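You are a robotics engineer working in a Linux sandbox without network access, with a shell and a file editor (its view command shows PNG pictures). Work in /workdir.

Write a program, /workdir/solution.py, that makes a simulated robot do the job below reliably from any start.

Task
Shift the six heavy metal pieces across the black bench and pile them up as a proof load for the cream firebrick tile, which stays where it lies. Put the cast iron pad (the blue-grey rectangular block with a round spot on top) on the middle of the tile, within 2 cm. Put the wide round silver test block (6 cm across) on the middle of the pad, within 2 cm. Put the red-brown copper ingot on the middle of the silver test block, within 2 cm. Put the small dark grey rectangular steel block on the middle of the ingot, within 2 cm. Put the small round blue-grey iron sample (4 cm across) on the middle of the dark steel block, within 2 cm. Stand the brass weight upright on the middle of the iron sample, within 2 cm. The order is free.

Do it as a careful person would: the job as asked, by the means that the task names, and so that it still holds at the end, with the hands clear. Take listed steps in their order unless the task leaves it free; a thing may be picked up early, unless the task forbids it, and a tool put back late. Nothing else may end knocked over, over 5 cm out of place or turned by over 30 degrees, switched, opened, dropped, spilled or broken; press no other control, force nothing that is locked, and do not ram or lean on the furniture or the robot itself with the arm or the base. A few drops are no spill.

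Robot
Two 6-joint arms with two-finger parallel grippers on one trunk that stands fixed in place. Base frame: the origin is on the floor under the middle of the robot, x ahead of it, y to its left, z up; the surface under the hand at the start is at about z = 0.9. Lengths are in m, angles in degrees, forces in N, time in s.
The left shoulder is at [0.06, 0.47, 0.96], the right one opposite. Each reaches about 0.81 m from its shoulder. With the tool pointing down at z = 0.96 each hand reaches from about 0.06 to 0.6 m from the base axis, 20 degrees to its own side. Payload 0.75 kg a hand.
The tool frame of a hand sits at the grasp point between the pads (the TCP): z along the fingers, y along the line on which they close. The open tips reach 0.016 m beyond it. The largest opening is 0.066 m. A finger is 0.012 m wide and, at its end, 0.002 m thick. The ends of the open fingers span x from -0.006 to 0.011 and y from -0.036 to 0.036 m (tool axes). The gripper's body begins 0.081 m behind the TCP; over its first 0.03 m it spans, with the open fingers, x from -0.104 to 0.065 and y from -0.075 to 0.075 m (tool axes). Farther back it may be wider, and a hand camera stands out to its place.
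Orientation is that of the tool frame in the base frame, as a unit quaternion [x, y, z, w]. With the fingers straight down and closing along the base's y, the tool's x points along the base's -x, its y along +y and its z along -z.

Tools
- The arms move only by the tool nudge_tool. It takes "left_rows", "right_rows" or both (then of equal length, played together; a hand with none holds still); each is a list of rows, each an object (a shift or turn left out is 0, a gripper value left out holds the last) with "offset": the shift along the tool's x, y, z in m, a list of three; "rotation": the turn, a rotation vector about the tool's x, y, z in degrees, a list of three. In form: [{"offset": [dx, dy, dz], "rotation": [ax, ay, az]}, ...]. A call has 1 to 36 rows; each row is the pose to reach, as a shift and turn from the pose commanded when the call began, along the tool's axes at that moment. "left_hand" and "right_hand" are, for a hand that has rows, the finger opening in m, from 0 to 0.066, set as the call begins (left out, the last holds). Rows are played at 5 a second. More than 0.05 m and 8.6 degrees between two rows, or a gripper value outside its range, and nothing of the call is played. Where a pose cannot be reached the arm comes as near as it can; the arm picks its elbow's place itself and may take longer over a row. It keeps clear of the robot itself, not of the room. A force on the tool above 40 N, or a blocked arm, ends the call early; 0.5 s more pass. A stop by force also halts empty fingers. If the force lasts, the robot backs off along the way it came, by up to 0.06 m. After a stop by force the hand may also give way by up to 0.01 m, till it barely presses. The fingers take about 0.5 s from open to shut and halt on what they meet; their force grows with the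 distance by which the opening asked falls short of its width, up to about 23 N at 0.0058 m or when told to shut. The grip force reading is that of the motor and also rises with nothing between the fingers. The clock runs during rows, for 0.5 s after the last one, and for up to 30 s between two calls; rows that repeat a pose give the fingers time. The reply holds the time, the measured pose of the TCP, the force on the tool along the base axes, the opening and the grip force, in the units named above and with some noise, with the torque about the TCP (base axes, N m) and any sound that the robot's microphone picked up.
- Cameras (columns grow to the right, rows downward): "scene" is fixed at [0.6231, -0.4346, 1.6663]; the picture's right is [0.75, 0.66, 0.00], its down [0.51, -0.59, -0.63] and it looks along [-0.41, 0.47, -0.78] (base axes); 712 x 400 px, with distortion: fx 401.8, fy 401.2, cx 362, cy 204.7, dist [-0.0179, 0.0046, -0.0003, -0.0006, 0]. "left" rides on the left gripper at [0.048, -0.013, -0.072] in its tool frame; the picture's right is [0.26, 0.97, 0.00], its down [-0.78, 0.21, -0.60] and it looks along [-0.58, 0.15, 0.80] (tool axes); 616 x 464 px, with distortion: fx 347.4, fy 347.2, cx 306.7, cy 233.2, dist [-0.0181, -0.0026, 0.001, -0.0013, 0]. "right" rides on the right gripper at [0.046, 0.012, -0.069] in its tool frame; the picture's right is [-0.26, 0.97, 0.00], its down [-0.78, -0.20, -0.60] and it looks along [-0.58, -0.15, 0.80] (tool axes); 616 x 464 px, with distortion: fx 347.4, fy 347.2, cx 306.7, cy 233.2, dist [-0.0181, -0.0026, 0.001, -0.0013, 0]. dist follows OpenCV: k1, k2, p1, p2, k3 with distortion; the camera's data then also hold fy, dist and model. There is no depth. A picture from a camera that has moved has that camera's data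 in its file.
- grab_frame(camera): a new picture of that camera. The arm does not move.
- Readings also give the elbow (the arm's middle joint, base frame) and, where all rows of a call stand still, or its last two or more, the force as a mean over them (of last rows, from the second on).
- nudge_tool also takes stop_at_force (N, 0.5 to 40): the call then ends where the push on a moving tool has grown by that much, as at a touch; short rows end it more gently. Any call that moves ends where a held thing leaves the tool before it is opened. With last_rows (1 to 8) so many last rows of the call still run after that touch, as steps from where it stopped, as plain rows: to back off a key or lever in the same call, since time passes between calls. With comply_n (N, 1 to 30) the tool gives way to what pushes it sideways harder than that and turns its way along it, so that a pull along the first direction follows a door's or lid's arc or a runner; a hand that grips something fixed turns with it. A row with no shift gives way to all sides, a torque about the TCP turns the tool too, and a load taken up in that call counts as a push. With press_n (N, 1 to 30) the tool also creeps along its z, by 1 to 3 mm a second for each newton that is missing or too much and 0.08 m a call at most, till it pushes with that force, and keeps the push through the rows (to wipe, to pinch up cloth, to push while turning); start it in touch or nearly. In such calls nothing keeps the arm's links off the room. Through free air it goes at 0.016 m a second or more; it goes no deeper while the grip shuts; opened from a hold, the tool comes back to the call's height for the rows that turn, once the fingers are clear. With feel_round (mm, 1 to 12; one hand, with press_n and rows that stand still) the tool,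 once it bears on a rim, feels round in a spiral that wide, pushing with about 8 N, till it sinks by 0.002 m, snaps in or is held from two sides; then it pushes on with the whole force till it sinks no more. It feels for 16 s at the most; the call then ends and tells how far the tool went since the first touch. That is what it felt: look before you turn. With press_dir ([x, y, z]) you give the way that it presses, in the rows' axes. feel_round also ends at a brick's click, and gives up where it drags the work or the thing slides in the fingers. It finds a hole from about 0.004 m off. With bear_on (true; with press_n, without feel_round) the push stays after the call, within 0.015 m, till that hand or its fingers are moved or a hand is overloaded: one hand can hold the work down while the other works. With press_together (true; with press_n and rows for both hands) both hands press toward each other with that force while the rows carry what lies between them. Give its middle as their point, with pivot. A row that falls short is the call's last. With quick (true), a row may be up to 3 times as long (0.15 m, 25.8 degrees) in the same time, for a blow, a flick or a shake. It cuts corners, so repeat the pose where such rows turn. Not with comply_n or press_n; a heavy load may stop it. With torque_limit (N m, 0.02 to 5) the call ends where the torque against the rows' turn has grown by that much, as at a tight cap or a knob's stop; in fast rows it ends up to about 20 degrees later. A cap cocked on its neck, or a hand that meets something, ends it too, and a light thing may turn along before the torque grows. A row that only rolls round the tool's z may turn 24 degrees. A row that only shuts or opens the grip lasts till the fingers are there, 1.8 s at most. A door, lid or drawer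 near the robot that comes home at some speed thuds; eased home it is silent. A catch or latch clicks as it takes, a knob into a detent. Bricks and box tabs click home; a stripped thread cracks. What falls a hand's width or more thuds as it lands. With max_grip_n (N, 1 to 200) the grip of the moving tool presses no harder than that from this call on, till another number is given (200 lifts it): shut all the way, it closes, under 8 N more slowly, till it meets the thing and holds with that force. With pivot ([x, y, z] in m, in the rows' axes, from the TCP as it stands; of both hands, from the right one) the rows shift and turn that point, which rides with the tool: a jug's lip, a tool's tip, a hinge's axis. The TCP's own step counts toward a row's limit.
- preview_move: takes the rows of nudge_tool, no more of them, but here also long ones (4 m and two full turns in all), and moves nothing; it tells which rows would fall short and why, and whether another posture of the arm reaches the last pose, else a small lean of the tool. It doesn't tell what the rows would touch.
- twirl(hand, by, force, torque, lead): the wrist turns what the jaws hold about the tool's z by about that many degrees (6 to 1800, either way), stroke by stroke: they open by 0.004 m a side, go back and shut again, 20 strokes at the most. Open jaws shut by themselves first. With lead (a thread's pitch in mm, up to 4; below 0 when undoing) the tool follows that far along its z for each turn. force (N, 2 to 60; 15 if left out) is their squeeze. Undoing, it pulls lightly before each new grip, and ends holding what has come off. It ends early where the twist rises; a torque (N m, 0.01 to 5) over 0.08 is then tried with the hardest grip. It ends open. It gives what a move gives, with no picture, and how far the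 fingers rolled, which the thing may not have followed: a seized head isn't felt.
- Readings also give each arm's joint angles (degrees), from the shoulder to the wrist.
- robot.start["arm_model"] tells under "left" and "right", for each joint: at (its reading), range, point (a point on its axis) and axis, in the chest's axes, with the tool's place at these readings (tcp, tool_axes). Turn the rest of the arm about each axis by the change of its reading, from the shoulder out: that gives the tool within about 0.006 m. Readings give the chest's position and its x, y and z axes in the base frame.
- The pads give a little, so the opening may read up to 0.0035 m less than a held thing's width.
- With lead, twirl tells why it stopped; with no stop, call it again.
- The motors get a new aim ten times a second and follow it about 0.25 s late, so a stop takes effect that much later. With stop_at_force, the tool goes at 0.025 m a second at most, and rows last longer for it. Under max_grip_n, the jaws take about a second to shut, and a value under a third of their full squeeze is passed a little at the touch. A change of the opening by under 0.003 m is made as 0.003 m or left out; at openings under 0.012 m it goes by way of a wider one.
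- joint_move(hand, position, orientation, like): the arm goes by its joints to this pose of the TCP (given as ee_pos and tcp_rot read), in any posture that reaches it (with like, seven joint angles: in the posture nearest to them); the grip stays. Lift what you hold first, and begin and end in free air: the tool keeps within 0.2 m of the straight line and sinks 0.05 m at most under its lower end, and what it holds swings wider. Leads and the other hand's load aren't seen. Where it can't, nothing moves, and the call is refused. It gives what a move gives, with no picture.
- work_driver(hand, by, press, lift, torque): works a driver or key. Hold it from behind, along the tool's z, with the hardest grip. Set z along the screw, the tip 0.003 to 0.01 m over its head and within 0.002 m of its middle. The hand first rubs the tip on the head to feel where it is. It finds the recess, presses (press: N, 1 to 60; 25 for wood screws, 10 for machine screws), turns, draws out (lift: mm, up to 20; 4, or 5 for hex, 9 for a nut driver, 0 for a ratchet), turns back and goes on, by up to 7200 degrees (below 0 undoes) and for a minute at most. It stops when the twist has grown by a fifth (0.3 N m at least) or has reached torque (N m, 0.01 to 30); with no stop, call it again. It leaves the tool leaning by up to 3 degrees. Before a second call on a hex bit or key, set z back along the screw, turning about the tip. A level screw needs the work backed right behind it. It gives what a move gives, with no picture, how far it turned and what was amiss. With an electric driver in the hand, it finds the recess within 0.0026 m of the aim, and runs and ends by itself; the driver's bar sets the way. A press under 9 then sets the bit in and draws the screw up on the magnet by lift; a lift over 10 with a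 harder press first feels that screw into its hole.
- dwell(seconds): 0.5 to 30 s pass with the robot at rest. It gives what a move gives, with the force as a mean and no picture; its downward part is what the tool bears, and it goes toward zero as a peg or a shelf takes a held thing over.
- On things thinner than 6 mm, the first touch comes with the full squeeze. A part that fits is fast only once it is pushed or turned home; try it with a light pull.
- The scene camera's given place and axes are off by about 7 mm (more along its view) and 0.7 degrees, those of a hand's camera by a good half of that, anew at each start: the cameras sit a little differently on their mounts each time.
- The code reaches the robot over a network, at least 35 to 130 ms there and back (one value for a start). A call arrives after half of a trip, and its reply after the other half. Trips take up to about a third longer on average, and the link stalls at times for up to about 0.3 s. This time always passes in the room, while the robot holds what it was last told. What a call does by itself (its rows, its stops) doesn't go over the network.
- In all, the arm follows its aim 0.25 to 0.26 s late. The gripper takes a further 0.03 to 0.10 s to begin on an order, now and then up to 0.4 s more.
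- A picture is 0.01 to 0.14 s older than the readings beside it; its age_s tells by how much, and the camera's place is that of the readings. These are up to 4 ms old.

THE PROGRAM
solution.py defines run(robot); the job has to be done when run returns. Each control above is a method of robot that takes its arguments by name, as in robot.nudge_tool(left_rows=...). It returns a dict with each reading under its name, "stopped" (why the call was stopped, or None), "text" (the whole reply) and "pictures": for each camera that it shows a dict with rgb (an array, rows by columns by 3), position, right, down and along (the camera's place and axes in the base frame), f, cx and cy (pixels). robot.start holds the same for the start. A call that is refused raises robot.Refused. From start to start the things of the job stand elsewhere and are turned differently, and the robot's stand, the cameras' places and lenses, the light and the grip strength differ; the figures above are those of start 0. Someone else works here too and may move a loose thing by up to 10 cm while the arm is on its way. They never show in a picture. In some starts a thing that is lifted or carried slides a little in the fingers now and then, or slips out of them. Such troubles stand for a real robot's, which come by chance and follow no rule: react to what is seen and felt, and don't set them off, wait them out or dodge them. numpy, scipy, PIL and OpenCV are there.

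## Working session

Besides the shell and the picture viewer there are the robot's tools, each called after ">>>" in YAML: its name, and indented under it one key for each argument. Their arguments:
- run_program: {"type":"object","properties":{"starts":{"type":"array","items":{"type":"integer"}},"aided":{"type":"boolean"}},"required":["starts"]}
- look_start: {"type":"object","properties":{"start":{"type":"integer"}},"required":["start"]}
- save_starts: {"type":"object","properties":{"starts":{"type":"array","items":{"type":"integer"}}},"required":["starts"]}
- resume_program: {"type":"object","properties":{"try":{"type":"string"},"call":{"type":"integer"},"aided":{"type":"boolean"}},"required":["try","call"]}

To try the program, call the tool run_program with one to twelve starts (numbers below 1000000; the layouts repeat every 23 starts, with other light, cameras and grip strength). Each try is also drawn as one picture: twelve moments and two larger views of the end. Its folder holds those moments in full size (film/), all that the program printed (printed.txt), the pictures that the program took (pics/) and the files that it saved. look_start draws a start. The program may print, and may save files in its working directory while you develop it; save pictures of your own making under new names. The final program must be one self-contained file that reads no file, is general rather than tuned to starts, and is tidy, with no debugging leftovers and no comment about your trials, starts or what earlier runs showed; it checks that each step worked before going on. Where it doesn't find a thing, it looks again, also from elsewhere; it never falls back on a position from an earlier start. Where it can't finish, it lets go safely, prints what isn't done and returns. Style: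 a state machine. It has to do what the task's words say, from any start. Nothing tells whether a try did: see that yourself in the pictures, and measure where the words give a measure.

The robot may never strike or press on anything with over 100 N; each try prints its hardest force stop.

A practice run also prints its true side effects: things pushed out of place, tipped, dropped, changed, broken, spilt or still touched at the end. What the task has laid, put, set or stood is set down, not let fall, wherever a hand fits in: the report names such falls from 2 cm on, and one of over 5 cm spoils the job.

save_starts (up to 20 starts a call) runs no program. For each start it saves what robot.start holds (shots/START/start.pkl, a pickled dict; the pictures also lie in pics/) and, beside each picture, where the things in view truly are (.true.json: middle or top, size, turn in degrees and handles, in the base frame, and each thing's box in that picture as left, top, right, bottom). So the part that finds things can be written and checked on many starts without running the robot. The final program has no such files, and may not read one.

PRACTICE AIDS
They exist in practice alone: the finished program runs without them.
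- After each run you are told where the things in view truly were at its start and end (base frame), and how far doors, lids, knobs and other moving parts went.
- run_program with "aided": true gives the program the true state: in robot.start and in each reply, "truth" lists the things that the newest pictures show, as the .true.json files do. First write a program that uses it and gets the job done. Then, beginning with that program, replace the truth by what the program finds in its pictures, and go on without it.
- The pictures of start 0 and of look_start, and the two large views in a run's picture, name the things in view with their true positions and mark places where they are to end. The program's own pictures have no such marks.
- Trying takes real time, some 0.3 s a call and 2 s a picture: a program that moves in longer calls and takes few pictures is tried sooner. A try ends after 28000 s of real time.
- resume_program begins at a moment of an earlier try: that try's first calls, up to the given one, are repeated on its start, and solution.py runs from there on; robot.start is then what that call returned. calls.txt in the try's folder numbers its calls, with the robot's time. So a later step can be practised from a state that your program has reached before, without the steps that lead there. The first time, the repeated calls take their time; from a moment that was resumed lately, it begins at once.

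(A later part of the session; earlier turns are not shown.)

```bash
cd /workdir; ls; ls runs | tail -20; wc -l src/*.py; cat src/1_geometry.py
```

```text
dev
pics
runs
shots
solution.py
src
start0
005_start4
006_start4
007_start4
008_start4
009_start4
010_start0
010_start1
010_start2
010_start3
011_start3
011_start5
011_start7
011_start8
012_start3
013_start3
014_start3
015_start12
015_start3
015_start5
015_start8
   383 src/1_geometry.py
   348 src/2_vision.py
   358 src/3_belief.py
   470 src/4_planning.py
   207 src/5_motion.py
   388 src/6_job.py
  2154 total
"""Pile six metal pieces on the firebrick tile with a two-armed robot.

The hand cameras measure the things by fitting their known outlines to the
edges in each picture. One Kalman filter turns these fits into the places of
the things and into the errors of the joint readings. A planner picks the arm,
the grip and a free path, and a state machine (class Job) does one piece after
the other, checking every step with the cameras and the readings.

Lengths are in metres and angles in radians. Poses are 4 x 4 matrices.
"""
import copy
from collections import Counter
from dataclasses import dataclass, replace
from enum import Enum, auto
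from itertools import groupby, product

import cv2
import numpy as np
from scipy.sparse.csgraph import dijkstra
from scipy.spatial.transform import Rotation

BENCH = 0.9
FULL_OPENING = 0.066
DEG = np.pi / 180
X, Y, Z = np.eye(3)


# ------------------------------------------------------------------ poses

def unit(vectors):
    length = np.linalg.norm(vectors, axis=-1, keepdims=True)
    return vectors / np.maximum(length, 1e-12)


def pose(position=(0, 0, 0), rotation=None):
    position = np.asarray(position, float)
    result = np.tile(np.eye(4), position.shape[:-1] + (1, 1))
    result[..., :3, 3] = position
    if rotation is not None:
        result[..., :3, :3] = rotation
    return result


def turn(axis, angle):
    """The pose, or poses, turned about a unit axis by the angle or angles."""
    cross = np.zeros((4, 4))
    cross[:3, :3] = np.cross(np.eye(3), axis)
    angle = np.asarray(angle, float)[..., None, None]
    return np.eye(4) + np.sin(angle) * cross + (1 - np.cos(angle)) * (cross @ cross)


def carried(frame, points):
    """Points of a frame, or of each of several frames, in its parent frame."""
    return points @ np.swapaxes(frame[..., :3, :3], -1, -2) + frame[..., None, :3, 3]


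def shifted(frame, shift):
    return pose(shift) @ frame


def on_level(frame, level):
    return shifted(frame, (level - frame[2, 3]) * Z)


def heading(frame):
    return np.arctan2(frame[1, 0], frame[0, 0])


def twisted(frame, twist):
    """The frame shifted by twist[:3] and turned in its place by twist[3:]."""
    rotation = Rotation.from_rotvec(twist[3:]).as_matrix()
    return pose(frame[:3, 3] + twist[:3], rotation @ frame[:3, :3])


def twist_between(first, second):
    rotation = Rotation.from_matrix(second[:3, :3] @ first[:3, :3].T)
    return np.r_[second[:3, 3] - first[:3, 3], rotation.as_rotvec()]


def gap_between(first, second):
    """The distance and the angle between two poses."""
    return np.linalg.norm(twist_between(first, second).reshape(2, 3), axis=1)


def line(first, second, step, step_angle):
    """Evenly spaced poses after the first, up to and with the second."""
    twist = twist_between(first, second)
    distance, angle = np.linalg.norm(twist.reshape(2, 3), axis=1)
    count = int(np.ceil(max(distance / step, angle / step_angle, 1)))
    twists = np.outer(np.arange(1, count + 1) / count, twist)
    rotations = Rotation.from_rotvec(twists[:, 3:]).as_matrix() @ first[:3, :3]
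    return pose(first[:3, 3] + twists[:, :3], rotations)


def pointing_down(yaw, tilt):
    """A tool that points down, leant about the line on which it closes."""
    return turn(Z, yaw) @ np.diag([-1.0, 1.0, -1.0, 1.0]) @ turn(Y, tilt)


def lever(offset):
    """The matrix that refers a twist to a point which lies offset further."""
    result = np.eye(6)
    result[:3, 3:] = np.cross(offset, np.eye(3))
    return result


# ------------------------------------------------------------------ solids
# A convex solid is an array of planes (outward normal, offset), so that the
# largest of their values at a point tells how far outside the point lies.

def box(low, high):
    return np.r_[np.c_[np.eye(3), -np.array(high)], np.c_[-np.eye(3), low]]


def prism(radius, bottom, top, sides=20):
    angles = np.arange(sides) * 2 * np.pi / sides
    walls = np.c_[np.cos(angles), np.sin(angles), 0 * angles, 0 * angles - radius]
    return np.r_[walls, [[0, 0, 1, -top], [0, 0, -1, bottom]]]


def placed(solid, frame):
    return solid @ np.linalg.inv(frame)


def hidden(eye, points, solids):
    """Which of the points lie behind or in one of the solids, from the eye."""
    result = np.zeros(len(points), bool)
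    for solid in solids:
        at_eye = solid[:, :3] @ eye + solid[:, 3]
        slope = (points - eye) @ solid[:, :3].T
        crossing = -at_eye / np.where(np.abs(slope) < 1e-9, 1e-9, slope)
        enters = np.where(slope <= -1e-9, crossing, 0).max(axis=1)
        leaves = np.where(slope > -1e-9, crossing, 1).min(axis=1)
        result |= np.maximum(enters, 0) < np.minimum(leaves, 1)
    return result


@dataclass(frozen=True)
class Part:
    """A block or an upright cylinder, centred on z. Its edges are rounded by
    the bevel; the rim of its foot lies the taper inside that of its top."""
    length: float
    width: float
    bottom: float
    top: float
    bevel: float
    round: bool = False
    taper: float = 0.0

    def solid(self, shrink=0.0):
        length, width = self.length / 2 - shrink, self.width / 2 - shrink
        if self.round:
            return prism(length, self.bottom + shrink, self.top - shrink)
        return box((-length, -width, self.bottom + shrink), (length, width, self.top - shrink))

    def rim(self, step):
        """Points round the part's plan, and the outward normals there."""
        if self.round:
            count = max(12, int(np.pi * self.length / step))
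            angles = np.arange(count) * 2 * np.pi / count
            normals = np.c_[np.cos(angles), np.sin(angles), 0 * angles]
            return normals * self.length / 2, normals
        points, normals = [], []
        for normal in (X, Y, -X, -Y):
            depth, span = (self.length, self.width) if normal[0] else (self.width, self.length)
            count = max(2, int(span / step))
            along = ((np.arange(count) + 1) / (count + 1) - 0.5) * (span - 2 * self.bevel)
            points.append(normal * depth / 2 + np.outer(along, np.cross(Z, normal)))
            normals.append(np.tile(normal, (count, 1)))
        return np.vstack(points), np.vstack(normals)

    def uprights(self, eye):
        """The upright edges: a point of each, and the normals beside it."""
        if not self.round:
            return [((a * self.length / 2, b * self.width / 2, 0), a * X, b * Y)
                    for a in (-1, 1) for b in (-1, 1)]
        distance = np.hypot(*eye[:2])
        if distance < 0.65 * self.length:
            return []
        spread = np.arccos(self.length / 2 / distance)
        result = []
        for angle in np.arctan2(eye[1], eye[0]) + np.array([-spread, spread]):
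            out = turn(Z, angle)[:3, 0]
            side = np.cross(Z, out)
            corner = out * (self.length / 2 + 0.414 * self.bevel)
            result.append((corner, unit(out + side), unit(out - side)))
        return result

    def edges(self, eye, step):
        """Points on the edges that the eye sees, the edges' directions there,
        and which of the points lie on the contour."""
        rim, normals = self.rim(step)
        up = np.tile(Z, (len(rim), 1))
        groups = [(rim + self.top * Z, normals, up), (rim + self.bottom * Z, normals, -up)]
        count = max(2, int((self.top - self.bottom) / step))
        heights = np.linspace(self.bottom, self.top, count + 2)[1:-1]
        for corner, one, other in self.uprights(eye):
            groups.append((corner + np.outer(heights, Z),
                           np.tile(one, (count, 1)), np.tile(other, (count, 1))))
        sharp, one, other = (np.vstack(column) for column in zip(*groups))
        sharp[:, :2] *= 1 - 2 * self.taper / self.length * (self.top - sharp[:, 2:]) / (self.top - self.bottom)
        tangents = np.cross(one, other)
        core = sharp - self.bevel * (one + other)
        sight = eye - core
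        one_seen, other_seen = (one * sight).sum(1) > 0, (other * sight).sum(1) > 0
        outward = unit(np.cross(tangents, sight))
        outward *= np.sign((outward * (one + other)).sum(1))[:, None]
        contour = one_seen != other_seen
        points = core + self.bevel * np.where(contour[:, None], outward, unit(one + other))
        seen = one_seen | other_seen
        return points[seen], tangents[seen], contour[seen]


def cylinder(diameter, bottom, top, bevel, taper=0.0):
    return Part(diameter, diameter, bottom, top, bevel, True, taper)


@dataclass(frozen=True)
class Kind:
    """What a loose thing looks like. Its frame is in the middle of its foot."""
    name: str
    parts: tuple
    colour: str
    mass: float = 0.0
    grip_height: float = 0.012

    @property
    def body(self):
        return self.parts[0]

    @property
    def height(self):
        return self.parts[-1].top

    def hull(self):
        """Points all round the thing, for checking what it would touch."""
        points = [[[0, 0, 0], [0, 0, self.height]]]
        for part in self.parts:
            rim = part.rim(0.012)[0]
            if not part.round:
                rim = np.r_[rim, [corner for corner, _, _ in part.uprights(None)]]
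            points += [rim + part.bottom * Z, rim + part.top * Z]
        return np.vstack(points)


TILE = Kind("firebrick tile", (Part(0.114, 0.076, 0, 0.032, 0.0029),), "cream")
PAD = Kind("cast iron pad", (Part(0.070, 0.050, 0, 0.020, 0.0025),), "blue-grey", 0.50)
TEST_BLOCK = Kind("silver test block", (cylinder(0.060, 0, 0.015, 0.0017),), "silver", 0.33)
INGOT = Kind("copper ingot", (Part(0.080, 0.036, 0, 0.022, 0.0046),), "red-brown", 0.55)
STEEL = Kind("steel block", (Part(0.050, 0.036, 0, 0.025, 0.0008),), "dark grey", 0.35)
SAMPLE = Kind("iron sample", (cylinder(0.0423, 0, 0.018, 0.0005, 0.0021),), "blue-grey", 0.18)
WEIGHT = Kind("brass weight", (cylinder(0.0405, 0, 0.0403, 0.0008), cylinder(0.0247, 0.050, 0.059, 0.0021)),
              "brass", 0.50, 0.028)
MOUNT = Kind("specimen mount", (cylinder(0.038, 0, 0.020, 0.0018),), "red")
PILE = (TILE, PAD, TEST_BLOCK, INGOT, STEEL, SAMPLE, WEIGHT)

# The fixed things are given from the middle of the microscope's front foot line.
BLUE_BUTTON = np.array([-0.007, -0.012, 0.046])
RED_SWITCH = np.array([-0.007, -0.060, 0.041])
BENCH_FRONT, BENCH_RIGHT = -0.118, -0.400


def fixtures():
    """The microscope with its controls, the dryer and the monitor."""
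    head = np.r_[box((0, -0.09, 0), (0.132, 0.09, 0.182)),
                 [[-0.924, 0, 0.382, -0.0363], [0.952, 0, 0.306, -0.1547]]]
    eyepieces = [placed(prism(0.017, 0, 0.108, 8), pose((0.058, y, 0.175)) @ turn(Y, -38 * DEG))
                 for y in (-0.0325, 0.0325)]
    lamp_knob = placed(prism(0.0145, 0, 0.025, 8), pose((0, 0.05, 0.04)) @ turn(Y, -90 * DEG))
    return [head, *eyepieces, lamp_knob,
            box((0.13, -0.09, 0), (0.42, 0.09, 0.09)),
            box((0.30, -0.09, 0.09), (0.42, 0.09, 0.19)),
            box((0.13, -0.115, 0.185), (0.36, 0.115, 0.205)),
            box((0.03, 0.09, 0.085), (0.10, 0.165, 0.16)),
            box((-0.012, -0.022, 0.036), (0, -0.002, 0.056)),
            box((-0.013, -0.07, 0.026), (0, -0.05, 0.056)),
            box((0.05, -0.118, 0.028), (0.09, -0.09, 0.068)),
            box((0.05, 0.235, 0), (0.30, 0.70, 0.12)),
            box((0.36, -0.28, 0), (0.48, -0.04, 0.22))]


# ------------------------------------------------------------------ the robot

# Sections through a finger, in the tool frame: z, least and most x, and how
# far its inner and outer faces lie outside the opening.
FINGER = np.array([[0.0148, -0.002, 0.011, 0.000, 0.0024], [0.008, -0.004, 0.012, 0.000, 0.005],
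                   [0.000, -0.007, 0.013, 0.001, 0.008], [-0.010, -0.011, 0.016, 0.002, 0.013],
                   [-0.022, -0.016, 0.020, 0.003, 0.019], [-0.036, -0.022, 0.026, 0.005, 0.025],
                   [-0.050, -0.026, 0.030, 0.006, 0.029], [-0.066, -0.020, 0.020, 0.006, 0.029]])
# Spheres (x, y, z, radius) round the rail, both cameras and the wrist.
HAND_BODY = np.array(
    [[x, y, -0.092, 0.018] for x in (-0.007, 0.007) for y in (-0.06, -0.03, 0, 0.03, 0.06)]
    + [sphere for y in (-0.011, 0.011) for sphere in (
        [-0.100, y, -0.113, 0.020], [-0.080, y, -0.123, 0.021], [0.051, y, -0.082, 0.016])]
    + [[-0.032, 0, -0.105, 0.022], [-0.050, 0, -0.125, 0.018], [0, 0, -0.12, 0.028],
       [0, 0, -0.15, 0.037], [0, 0, -0.175, 0.037], [0, 0, -0.2, 0.037]])
GRIP_POINT = np.array([0.003, 0, 0.008])


def finger_gap(opening):
    """The true gap between the fingertips at a reading of the opening."""
    return max(0.0, 1.058 * (opening - 0.003))


def hand_spheres(opening):
    spheres = []
    for z, least, most, inner, outer in FINGER:
        radius = (outer - inner) / 2
        y = finger_gap(opening) / 2 + inner + radius
        for x in np.linspace(least + radius, most - radius, 3):
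            spheres += [[x, y, z, radius], [x, -y, z, radius]]
    return np.r_[spheres, HAND_BODY]


class Arm:
    """An arm's kinematics. Its joints are counted as swing, shoulder pitch,
    elbow bend, forearm roll, wrist pitch and tool roll; all are zero with the
    arm stretched out along x."""
    AXES = (Z, -Y, Y, X, Y, X)
    LOWEST = np.array([-170, 13, 21, -110, 12, -168]) * DEG
    HIGHEST = np.array([170, 150, 150, 110, 120, 168]) * DEG
    FLANGE = turn(Y, 90 * DEG)

    def __init__(self, model, chest):
        points = np.array(model["point"]) + chest
        self.shoulder = points[1]
        corners = [points[1], points[3], points[5], np.array(model["tcp"]) + chest]
        self.upper, self.fore, self.hand = np.linalg.norm(np.diff(corners, axis=0), axis=1)

    def frames(self, joints):
        """The frames of the six joints, and last that of the tool."""
        frame, result = pose(self.shoulder), []
        for index, reach in enumerate((0, 0, self.upper, 0, self.fore, 0)):
            frame = frame @ pose(reach * X) @ turn(self.AXES[index], joints[..., index])
            result.append(frame)
        return result + [frame @ pose(self.hand * X) @ self.FLANGE]

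    def tool(self, joints):
        return self.frames(joints)[-1]

    def solve(self, tool):
        """The joints for one or many tool poses, with the elbow up."""
        wrist = tool[..., :3, 3] - self.hand * tool[..., :3, 2] - self.shoulder
        swing = np.arctan2(wrist[..., 1], wrist[..., 0])
        cosine = ((wrist ** 2).sum(-1) - self.upper ** 2 - self.fore ** 2) / (2 * self.upper * self.fore)
        bend = np.arccos(np.clip(cosine, -1, 1))
        pitch = (np.arctan2(wrist[..., 2], np.hypot(wrist[..., 0], wrist[..., 1]))
                 + np.arctan2(self.fore * np.sin(bend), self.upper + self.fore * np.cos(bend)))
        rest = turn(Y, pitch - bend) @ turn(Z, -swing) @ tool @ self.FLANGE.T
        return np.stack([swing, pitch, bend,
                         np.arctan2(rest[..., 1, 0], -rest[..., 2, 0]),
                         np.arccos(np.clip(rest[..., 0, 0], -1, 1)),
                         np.arctan2(rest[..., 0, 1], rest[..., 0, 2])], axis=-1)

    def room(self, joints):
        """How far the joints are from the nearest limit; below zero beyond it."""
        return np.minimum(joints - self.LOWEST, self.HIGHEST - joints).min(axis=-1)

    def jacobian(self, joints, point):
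        """The twist at a point that rides on the tool, for each joint's turn."""
        frames = np.array(self.frames(joints)[:6])
        axes = np.einsum("jab,jb->ja", frames[:, :3, :3], self.AXES)
        return np.c_[np.cross(axes, point - frames[:, :3, 3]), axes].T

    def torques(self, joints, load):
        """The weight's torque on each joint: that of the arm, that of the load."""
        frames = np.array(self.frames(joints))
        axes = np.einsum("jab,jb->ja", frames[:6, :3, :3], self.AXES)
        pivots, tool = frames[:6, :3, 3], frames[6]
        centres = np.array([0.33 * pivots[1] + 0.67 * pivots[2], 0.35 * pivots[2] + 0.65 * pivots[4],
                            (tool @ [-0.02, 0, -0.105, 1])[:3], tool[:3, 3]])
        weights = -9.81 * np.array([0.8, 0.73, 0.7, load])
        borne = np.arange(6) <= np.array([1, 2, 5, 5])[:, None]
        moments = np.cross(centres[:, None] - pivots, Z) * weights[:, None, None]
        each = (moments * axes).sum(-1) * borne
        return each[:3].sum(0), each[3]

    def link_spheres(self, joints):
        """Centres of spheres along the upper arm and the forearm."""
        frames = self.frames(joints)
        return np.concatenate([carried(frames[1], np.outer([0.5, 0.75, 1], self.upper * X)),
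                               carried(frames[2], np.outer([0.2, 0.4, 0.55, 0.7, 0.85], self.fore * X))],
                              axis=-2)
```

```bash
cd /workdir; cat src/5_motion.py
```

```text
# ------------------------------------------------------------------ moving

class Halted(Exception):
    """A move has not run to its end."""


@dataclass(frozen=True)
class Pace:
    """The longest shift and turn of one row."""
    step: float
    angle: float


BRISK, LOADED, GENTLE = Pace(0.036, 6 * DEG), Pace(0.018, 4 * DEG), Pace(0.009, 2.5 * DEG)
LONGEST = Pace(0.048, 8.2 * DEG)
MOST_ROWS = 36
STRETCH_ROWS = 27


def eased(first, second, pace):
    """The shares of a leg at which its rows lie, in stretches that each begin and end softly."""
    count = (1.5 * gap_between(first, second) / [pace.step, pace.angle]).max()
    stretches = int(count / STRETCH_ROWS) + 1
    shares = np.linspace(0, 1, int(np.ceil(max(count / stretches, 2))) + 1)[1:]
    return [(index + shares ** 2 * (3 - 2 * shares)) / stretches for index in range(stretches)]


def strains(postures):
    """With the arm stretched out, the friction of shoulder and elbow together
    reads as a force that stops the arm. Tells for each step whether it would."""
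    pitch, bend = np.diff(postures[:, 1:3], axis=0).T
    return (pitch * bend > 0) & (postures[:-1, 2] < np.where(bend > 0, 54, 47) * DEG)


class Hand:
    """One arm with its gripper and its camera.

    The soft joints trail their command by their friction and by their give
    under weight, so each command leads by that much. The lead changes in small
    steps, as a jump would jerk the hand. What is left over after a move in
    free air trims the lead for that joint's way of turning.
    """
    FRICTION = np.array([0.13, 0.44, 0.43, 0.1, 0.24, 0.16]) * DEG
    FRICTION_PER_TORQUE = np.array([0, 0.1, 0, 0.1, 0, 0]) * DEG
    GIVE_TO_ARM = np.array([0, 0.2, 0.11, 0.4, 0.25, 0]) * DEG
    GIVE_TO_LOAD = np.array([0, 0.28, 0.16, 0.7, 0.35, 0]) * DEG
    PLAY = 0.07 * DEG
    LEAD_STEP = 0.55 * DEG

    def __init__(self, robot, side, world):
        start = robot.start
        self.robot, self.side = robot, side
        self.arm = Arm(start["arm_model"][side], np.array(start["chest position"]))
        self.command = self.read_pose(start)
        self.joints = self.arm.solve(self.command)
        self.opening = start[f"{side}_grip_width"]
        mount = np.linalg.inv(self.command) @ View(start["pictures"][side], self.joints).reported
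        self.calibration = Calibration(world.kalman, self.arm, mount)
        self.play = np.zeros(6)
        self.trim = np.zeros((2, 6))
        self.parked = False

    @property
    def tool(self):
        """Where the tool truly is."""
        return self.calibration.tool(self.joints)

    def read_pose(self, reply):
        rotation = Rotation.from_quat(reply[f"{self.side}_tcp_rot"]).as_matrix()
        return pose(reply[f"{self.side}_ee_pos"], rotation)

    def note(self, reply):
        self.joints = self.arm.solve(self.read_pose(reply))
        self.opening = reply[f"{self.side}_grip_width"]

    def lead(self, joints):
        own, load = self.arm.torques(joints, self.calibration.load)
        friction = self.FRICTION + self.FRICTION_PER_TORQUE * np.abs(own + load)
        trim = (self.trim[0] * (1 - self.play) + self.trim[1] * (1 + self.play)) / 2
        return self.play * friction + trim - self.GIVE_TO_ARM * own - self.GIVE_TO_LOAD * load

    def send(self, commands, opening=None):
        """Play these commanded poses, in as many rows and calls as that takes."""
        commands = np.concatenate([line(first, second, LONGEST.step, LONGEST.angle)
                                   for first, second in zip([self.command, *commands], commands)])
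        for index in range(0, len(commands), MOST_ROWS):
            self.nudge(commands[index:index + MOST_ROWS], opening)

    def nudge(self, commands, opening):
        steps = np.linalg.inv(self.command) @ commands
        turns = Rotation.from_matrix(steps[:, :3, :3]).as_rotvec(degrees=True)
        options = {f"{self.side}_rows": [{"offset": step[:3, 3].tolist(), "rotation": angles.tolist()}
                                         for step, angles in zip(steps, turns)]}
        if opening is not None:
            options[f"{self.side}_hand"] = float(opening)
        self.parked = False
        try:
            reply = self.robot.nudge_tool(**options)
        except self.robot.Refused as refusal:
            raise Halted(str(refusal)) from refusal
        self.command = commands[-1]
        self.note(reply)
        if reply["stopped"] or any("out of reach" in key for key in reply):
            self.command = self.read_pose(reply)
            raise Halted(reply["stopped"] or "the pose is out of reach")

    def follow(self, postures, idle, opening, free):
        """Take the joints through these readings. Idle joints are relieved of their lead."""
        before = previous = self.joints
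        lead = self.arm.solve(self.command) - before
        commands = []
        for index, wanted in enumerate(postures):
            self.play = np.clip(self.play + (wanted - previous) / self.PLAY, -1, 1)
            self.play[idle] = 0
            needed, previous = self.lead(wanted), wanted
            at_rest = index in (0, len(postures) - 1)
            for _ in range(1 + at_rest * int(np.abs(needed - lead).max() / self.LEAD_STEP)):
                lead = lead + np.clip(needed - lead, -self.LEAD_STEP, self.LEAD_STEP)
                commands.append(self.arm.tool(wanted + lead))
        self.send(commands + commands[-1:], opening)
        if free:
            driven = (np.abs(self.play) == 1) & (np.abs(previous - before) > self.PLAY)
            way = (self.play > 0).astype(int), np.arange(6)
            self.trim[way] = np.clip(self.trim[way] + 0.6 * (previous - self.joints) * driven, -DEG, DEG)

    def straight(self, first, second, pace):
        """The stages (postures, idle joints) of a straight leg."""
        twist = twist_between(first, second)
        for shares in eased(first, second, pace):
            yield [self.calibration.readings(twisted(first, share * twist)) for share in shares], []

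    def in_turns(self, first, second, pace):
        """The stages of a short leg on which shoulder and elbow take turns,
        the one that lifts the hand first."""
        first, second = self.calibration.readings(first), self.calibration.readings(second)
        early, late = (1, 2) if second[1] > first[1] else (2, 1)
        middle = (first + second) / 2
        middle[early], middle[late] = second[early], first[late]
        middle[4] += np.abs(second - first)[1:3].sum() / 2 * np.cos(middle[3])
        for start, end, idle in ((first, middle, late), (middle, second, early)):
            for shares in eased(self.arm.tool(start), self.arm.tool(end), pace):
                yield start + np.outer(shares, end - start), [idle]

    def stages(self, first, second, pace):
        tools = np.r_[[first], line(first, second, 0.002, 0.5 * DEG)]
        postures = self.arm.solve(tools) - self.calibration.error(self.joints)
        start = 0
        for strained, steps in groupby(strains(postures)):
            end = start + len(list(steps))
            if strained:
                turns = int(abs(postures[end, 2] - postures[start, 2]) / (3.5 * DEG)) + 1
                corners = tools[np.unique(np.linspace(start, end, turns + 1).round().astype(int))]
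                for one, other in zip(corners, corners[1:]):
                    yield from self.in_turns(one, other, pace)
            else:
                yield from self.straight(tools[start], tools[end], pace)
            start = end

    def move(self, path, pace, opening=None, free=True):
        """Go through the poses of a path in straight legs."""
        for first, second in zip([self.tool, *path], path):
            for postures, idle in self.stages(first, second, pace):
                self.follow(postures, idle, opening, free)

    def miss(self, target):
        """The shift from the fingers' grip point to where the target has it."""
        return (carried(target, GRIP_POINT[None]) - carried(self.tool, GRIP_POINT[None]))[0]

    def settle(self, target, tolerance):
        """Correct the tool's place in free air; tells whether it is within the tolerance."""
        for _ in range(4):
            if np.linalg.norm(self.miss(target)) < tolerance:
                return True
            self.move([target], GENTLE)
        return np.linalg.norm(self.miss(target)) < tolerance

    def lower_to_touch(self, reach):
        """Sink in short steps till the tool stays behind; tells whether it did."""
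        command, height = self.command, self.tool[2, 3]
        for depth in np.arange(0.0025, reach, 0.0025):
            self.send([shifted(command, -depth * Z)] * 2)
            if self.tool[2, 3] > height - depth + 0.0024:
                return True
        return False

    def set_opening(self, opening):
        self.send([self.command] * 4, opening)

    def anchor(self):
        """Rows count from the commanded pose, which no reading shows. A joint
        move to where the hand stands makes it known."""
        target = self.arm.tool(self.joints + self.lead(self.joints))
        try:
            reply = self.robot.joint_move(hand=self.side, position=target[:3, 3].tolist(),
                                          orientation=Rotation.from_matrix(target[:3, :3]).as_quat().tolist())
        except self.robot.Refused:
            return
        self.command = target
        self.note(reply)

    def photograph(self):
        view = View(self.robot.grab_frame(camera=self.side)["pictures"][self.side], self.joints)
        self.calibration.aim(view)
        view.cover_fingers(self.tool, self.opening)
        return view
```

```bash
cd /workdir; cat src/6_job.py
```

```text
# ------------------------------------------------------------------ the job

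class State(Enum):
    SURVEY = auto()
    CHOOSE = auto()
    SEARCH = auto()
    APPROACH = auto()
    GRIP = auto()
    DRAG = auto()
    LIFT = auto()
    CARRY = auto()
    PUT_ASIDE = auto()
    SET_DOWN = auto()
    RELEASE = auto()
    RECOVER = auto()
    INSPECT = auto()
    GIVE_UP = auto()
    FINISH = auto()
    DONE = auto()


class Job:
    """The state machine. Each state is a method that returns the next state."""
    # Views from in front of the bench: the tool's y, its yaw and its tilt.
    TOURS = {"right": ((-0.28, 5, -28), (-0.25, 45, -35), (-0.20, 45, -8), (-0.15, 30, -26), (-0.10, 45, -8),
                       (-0.05, 15, -26)),
             "left": ((0.15, -45, -8), (0.05, -45, -8), (0.0, -30, -26), (0.10, -15, -26), (0.25, -45, -17))}
    CLEAR_X, CLEAR_Z = 0.195, 1.16
    CENTRED, ACCEPTED = 0.009, 0.016
    MOST_STEPS, STEPS_TO_QUIT = 260, 25

    def __init__(self, robot):
        self.robot = robot
        self.world = World()
        self.hands = [Hand(robot, side, self.world) for side in ("right", "left")]
        self.planner = Planner(self.world, self.hands)
        self.hand = self.hands[0]
        self.transfer = self.sought = self.held = None
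        self.placings = Counter()
        self.surveys = self.unconfirmed = self.dead_ends = 0
        self.inspected = self.quitting = False

    def run(self, state=State.SURVEY):
        for step in range(self.MOST_STEPS + self.STEPS_TO_QUIT):
            if state is State.DONE:
                break
            if step == self.MOST_STEPS:
                state = self.setback("The job takes too many tries.", State.GIVE_UP)
            try:
                state = getattr(self, state.name.lower())()
            except Halted as reason:
                state = self.setback(f"A move has ended early: {reason}", State.RECOVER)
        self.report()

    @staticmethod
    def setback(message, state):
        print(message)
        return state

    # ---- what the states share

    @property
    def piece(self):
        return self.transfer.piece

    def pile(self):
        """The tile and the pieces that are in their places on it."""
        things = [self.world.things[kind] for kind in PILE]
        count = 1
        for lower, upper in zip(things, things[1:]):
            tolerance = self.ACCEPTED if self.placings[upper] > 1 or self.world.lying_on(upper) else self.CENTRED
            if not (lower.known and upper.known and abs(upper.level - lower.top) < 0.001
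                    and np.linalg.norm(upper.place - lower.place) < tolerance):
                break
            count += 1
        return things[:count]

    def look(self):
        """Take a picture; measure the held piece and all else that it shows."""
        hand = self.hand
        view = hand.photograph()
        if self.held is None:
            return self.world.study(hand.calibration, view)
        grip = fit_held(view, hand.tool, self.piece.kind, self.held)
        if grip is not None:
            self.held = grip
        frame = hand.tool @ np.linalg.inv(self.held)
        solids = [placed(part.solid(-0.002), frame) for part in self.piece.kind.parts]
        sights = self.world.study(hand.calibration, view, solids, self.piece)
        return {**sights, self.piece.kind: Sight.MISSING if grip is None else Sight.SEEN}

    def travel(self, target, opening=FULL_OPENING):
        """Take the hand there on a free path; tells whether there was one."""
        hand = self.hand
        space = Space(self.world, hand.arm)
        if self.held is None:
            path, pace = space.route(hand.tool, target, opening), BRISK
        else:
            load = carried(np.linalg.inv(self.held), self.piece.kind.hull())
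            path, pace, opening = space.route(hand.tool, target, hand.opening, load), LOADED, None
        if path is not None:
            hand.move(path, pace, opening)
        return path is not None

    def rest_pose(self, hand):
        return pose((self.CLEAR_X + 0.05, 1.06 * hand.arm.shoulder[1], self.CLEAR_Z)) @ pointing_down(0, 0)

    def park(self):
        if not (self.hand.parked or self.travel(self.rest_pose(self.hand))):
            raise Halted("there is no free way to the hand's rest")
        self.hand.parked = True

    def change_to(self, hand):
        if hand is not self.hand:
            self.park()
            self.hand = hand

    def look_at(self, point, used):
        """Look at a point from a place not yet used. Gives the sights, or None if there is no such place."""
        for hand in sorted(self.hands, key=lambda hand: hand is not self.hand):
            mount = hand.calibration.mount()
            for tool in viewpoints(Space(self.world, hand.arm), mount, point, hand.tool, used)[:3]:
                self.change_to(hand)
                if self.travel(tool):
                    used.append((tool @ mount)[:3, 3])
                    return self.look()
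        return None

    def holding(self):
        """Whether the fingers stand as far apart as the piece is wide."""
        width = grip_width(self.piece.kind, self.transfer.pick.grip)
        return -0.006 < finger_gap(self.hand.opening) - width < 0.004

    # ---- the states

    def survey(self):
        """Picture the bench from in front of it with one hand after the other."""
        views = {hand: [] for hand in self.hands}
        for hand in self.hands:
            views[hand].append(hand.photograph())
            rest = self.rest_pose(hand)
            hand.move([pose((self.CLEAR_X, hand.tool[1, 3], rest[2, 3]), rest[:3, :3])], BRISK, FULL_OPENING, False)
            hand.anchor()
        for hand, other in (self.hands[::-1], self.hands):
            other.move([self.rest_pose(other)], BRISK)
            other.parked = True
            for y, yaw, tilt in self.TOURS[hand.side]:
                turned = pointing_down((yaw + 8 * self.surveys) * DEG, (tilt + 4 * self.surveys) * DEG)
                hand.move([pose((self.CLEAR_X, y - 0.03 * self.surveys, self.CLEAR_Z)) @ turned], BRISK)
                views[hand].append(hand.photograph())
        self.hand = self.hands[0]
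        self.surveys += 1
        ready = all([hand.calibration.find_mount(views[hand]) for hand in self.hands])
        for hand in self.hands:
            ready &= self.world.survey(hand.calibration, views[hand])
        if ready and self.world.microscope_known:
            return State.CHOOSE
        return self.setback("The survey has not shown enough.", State.SURVEY if self.surveys < 3 else State.GIVE_UP)

    def choose(self):
        """Decide on the next transfer, once all that it depends on has been seen."""
        if self.quitting:
            return State.FINISH
        pile = self.pile()
        rest = [self.world.things[kind] for kind in PILE[len(pile):]]
        for thing in (pile[-1], *rest):
            if not thing.known or thing.doubts > 0 and thing in (pile[-1], *rest[:1]):
                self.sought = thing
                return State.SEARCH
        if not rest:
            return State.FINISH if self.inspected else State.INSPECT
        in_the_way = [thing for thing in self.world.lying_on(pile[-1]) + self.world.lying_on(rest[0])
                      if thing is not rest[0]]
        if in_the_way:
            piece = max(in_the_way, key=lambda thing: thing.level)
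            transfers = self.planner.best(piece, piece.frame, self.planner.spots(piece))
            self.transfer = min(transfers, key=lambda transfer: transfer.cost, default=None)
        else:
            piece = rest[0]
            self.transfer = self.planner.next_transfer(piece, Goal(pile[-1]))
        if self.transfer is not None:
            return State.APPROACH
        self.dead_ends += 1
        self.sought = piece
        return self.setback(f"There is no way to move the {piece.kind.name}.",
                            State.SEARCH if self.dead_ends < 4 else State.GIVE_UP)

    def search(self):
        """Look for a thing where it was last, and then all over the bench."""
        thing, used = self.sought, []
        spots = self.world.open_spots()
        if thing.known:
            spots.sort(key=lambda spot: np.linalg.norm(spot[:2] - thing.place))
            for _ in range(3):
                sights = self.look_at(np.r_[thing.place, thing.top], used)
                if sights and sights[thing.kind] is Sight.SEEN:
                    return State.CHOOSE
            thing.known = False
        for spot in 2 * spots:
            self.look_at(spot, used)
            if thing.known:
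                return State.CHOOSE
        return self.setback(f"The {thing.kind.name} is nowhere to be seen.", State.GIVE_UP)

    def approach(self):
        """Bring the open fingers round the piece, with a look at each stage."""
        hand, piece, pick = self.transfer.hand, self.piece, self.transfer.pick
        planned = piece.frame
        self.change_to(hand)
        if not self.travel(shifted(planned @ pick.grip, pick.hover), pick.opening):
            self.planner.note_failure(self.transfer)
            return self.setback(f"There is no free way to the {piece.kind.name}.", State.CHOOSE)
        tips = carried(pick.grip, np.array([[0.004, 0, 0.016]]))[0, 2]
        near = min(0.6, (piece.kind.body.top - tips + 0.008) / pick.hover[2])
        trouble = self.check_piece(planned, True)
        for share in (near, 0):
            if trouble is None:
                target = shifted(piece.frame @ pick.grip, share * pick.hover)
                hand.move([target], GENTLE, free=share > 0)
                if share == 0 and hand.miss(target) @ unit(pick.hover) < -0.005:
                    self.planner.note_failure(self.transfer)
                    trouble = f"The fingers have not got round the {piece.kind.name}."
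                    break
                trouble = self.check_piece(planned, False)
            if trouble is None:
                hand.settle(shifted(piece.frame @ pick.grip, share * pick.hover), 0.0015 if share else 0.0025)
        if trouble is None:
            return State.GRIP
        hand.move([shifted(planned @ pick.grip, pick.hover)], GENTLE)
        return self.setback(trouble, State.CHOOSE)

    def check_piece(self, planned, must_show):
        """Look at the piece, and tell what speaks against going on, if anything."""
        piece, pick = self.piece, self.transfer.pick
        sight = self.look()[piece.kind]
        if (gap_between(planned, piece.frame) > [0.012, 10 * DEG]).any():
            return f"The {piece.kind.name} lies elsewhere than planned."
        if (sight is Sight.MISSING or must_show and sight is not Sight.SEEN) and self.unconfirmed < 2:
            self.unconfirmed += 1
            piece.doubts += 1
            if self.unconfirmed > 1:
                self.planner.note_failure(self.transfer)
            return f"The {piece.kind.name} does not show where it is expected."
        space = Space(self.world, self.hand.arm, piece)
        stroke = sweep((piece.frame @ pick.grip)[None], pick.hover)
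        if (space.arm_gaps(stroke, pick.opening) < space.needed - 0.0025).any():
            return f"There is no room for the fingers at the {piece.kind.name}."
        return None

    def grip(self):
        hand, pick = self.hand, self.transfer.pick
        grip = np.linalg.inv(self.piece.frame) @ hand.tool
        hand.set_opening(0.0)
        if not self.holding():
            hand.set_opening(pick.opening)
            hand.move([shifted(hand.tool, pick.hover)], GENTLE)
            self.planner.note_failure(self.transfer)
            self.piece.doubts += 1
            return self.setback(f"The fingers have not closed on the {self.piece.kind.name}.", State.CHOOSE)
        across = pick.grip[:3, 1]
        point = carried(grip, GRIP_POINT[None])[0]
        self.held = shifted(grip, -(point @ across) * across)
        self.piece.known, self.unconfirmed = False, 0
        return State.DRAG if self.transfer.dragged else State.LIFT

    def drag(self):
        hand = self.hand
        target = shifted(hand.tool, self.transfer.pick.stroke)
        hand.move([target], GENTLE, free=False)
        return State.RELEASE

    def lift(self):
        hand = self.hand
        hand.calibration.load = self.piece.kind.mass
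        hand.move([shifted(hand.tool, self.transfer.pick.stroke)], GENTLE)
        if not self.holding():
            return self.setback(f"The {self.piece.kind.name} has not come up.", State.RECOVER)
        self.look()
        return State.CARRY

    def target(self, height=0.0):
        """The tool's pose with the held piece this high over its goal."""
        return shifted(self.transfer.end @ self.held, height * Z)

    def bring_over(self, goal):
        """Carry the piece till it hangs over the goal; tells whether there was a way."""
        hand = self.hand
        setting = best_setting(Space(self.world, hand.arm), self.piece.kind, self.held, goal, hand.tool)
        if setting is None:
            return False
        self.transfer = replace(self.transfer, goal=goal, setting=setting)
        return self.travel(self.target(ABOVE))

    def carry(self):
        if not self.quitting and self.bring_over(self.transfer.goal):
            return State.SET_DOWN
        self.planner.note_failure(self.transfer)
        return self.setback(f"The {self.piece.kind.name} can't be taken to its goal.", State.PUT_ASIDE)

    def put_aside(self):
        """Take the held piece to a free place on the bench instead."""
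        below = (self.hand.tool @ np.linalg.inv(self.held))[:2, 3]
        goals = sorted(self.planner.spots(self.piece), key=lambda goal: np.linalg.norm(goal.spot - below))
        if any(self.bring_over(goal) for goal in (*goals, Goal(spot=self.piece.place))):
            return State.SET_DOWN
        self.hand.lower_to_touch(self.hand.tool[2, 3] - BENCH)
        self.transfer = replace(self.transfer, goal=Goal(spot=below), setting=Setting(0, HOVER * Z, 0))
        return State.RELEASE

    def set_down(self):
        """Bring the piece down in stages, and last by feel."""
        hand, name, support = self.hand, self.piece.kind.name, self.transfer.goal.support
        for height in (0.012, 0.004):
            if not self.holding():
                return self.setback(f"The {name} has left the fingers.", State.RECOVER)
            planned = self.target()
            sights = self.look()
            if support and sights[support.kind] is Sight.MISSING and support.doubts > 1:
                hand.move([shifted(planned, ABOVE * Z)], GENTLE)
                return self.setback(f"The {support.kind.name} does not show under the {name}.", State.PUT_ASIDE)
            if (gap_between(planned, self.target()) > [0.015, 12 * DEG]).any():
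                hand.move([shifted(planned, ABOVE * Z)], GENTLE)
                return self.setback(f"The {name} hangs otherwise than planned.", State.CARRY)
            hand.move([self.target(height)], GENTLE)
            hand.settle(self.target(height), 0.0015)
        if not hand.lower_to_touch(0.016):
            hand.move([self.target(ABOVE)], GENTLE)
            if support:
                support.doubts += 1
            return self.setback(f"Nothing bears the {name} where it should.", State.PUT_ASIDE)
        return State.RELEASE

    def let_go(self, level, deviation):
        """Note that the piece is no longer held, and about where it lies."""
        self.piece.put(self.hand.tool @ np.linalg.inv(self.held), level, deviation)
        self.piece.doubts = 1
        self.held, self.hand.calibration.load, self.inspected = None, 0.0, False

    def release(self):
        hand, transfer = self.hand, self.transfer
        opening = transfer.pick.opening if transfer.dragged else release_opening(self.piece.kind, self.held)
        self.let_go(transfer.end[2, 3], 0.003)
        self.placings[self.piece] += transfer.goal.support is not None
        hand.set_opening(opening)
        hand.move([shifted(hand.tool, transfer.setting.retreat)], GENTLE)
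        self.look()
        return State.CHOOSE

    def recover(self):
        """After a stop: find out whether the piece is still held, and back away."""
        hand = self.hand
        if self.held is not None and self.transfer.dragged and self.holding():
            return State.RELEASE
        ways = ABOVE * np.array([-hand.tool[:3, 2], Z])
        costs = Space(self.world, hand.arm).stroke_costs(sweep(np.array([hand.tool] * 2), ways), hand.opening)
        if self.held is not None and not self.holding():
            print(f"The {self.piece.kind.name} has slipped out.")
            self.let_go(BENCH, 0.01)
        hand.move([shifted(hand.tool, ways[costs.argmin()])], GENTLE, free=False)
        hand.anchor()
        if not (self.world.microscope_known or self.quitting):
            return State.SURVEY
        return State.CHOOSE if self.held is None else State.CARRY

    def inspect(self):
        """Look at the whole pile from the side before calling the job done."""
        top = self.pile()[-1]
        self.look_at(np.r_[top.place, top.level], [])
        self.inspected = True
        return State.CHOOSE

    def give_up(self):
        self.quitting = True
        return State.FINISH if self.held is None else State.PUT_ASIDE

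    def finish(self):
        self.park()
        return State.DONE

    def report(self):
        missing = [kind.name for kind in PILE[len(self.pile()):]]
        print("Not on the pile: " + ", ".join(missing) + "." if missing else "The pile is complete.")


def run(robot):
    Job(robot).run()
```

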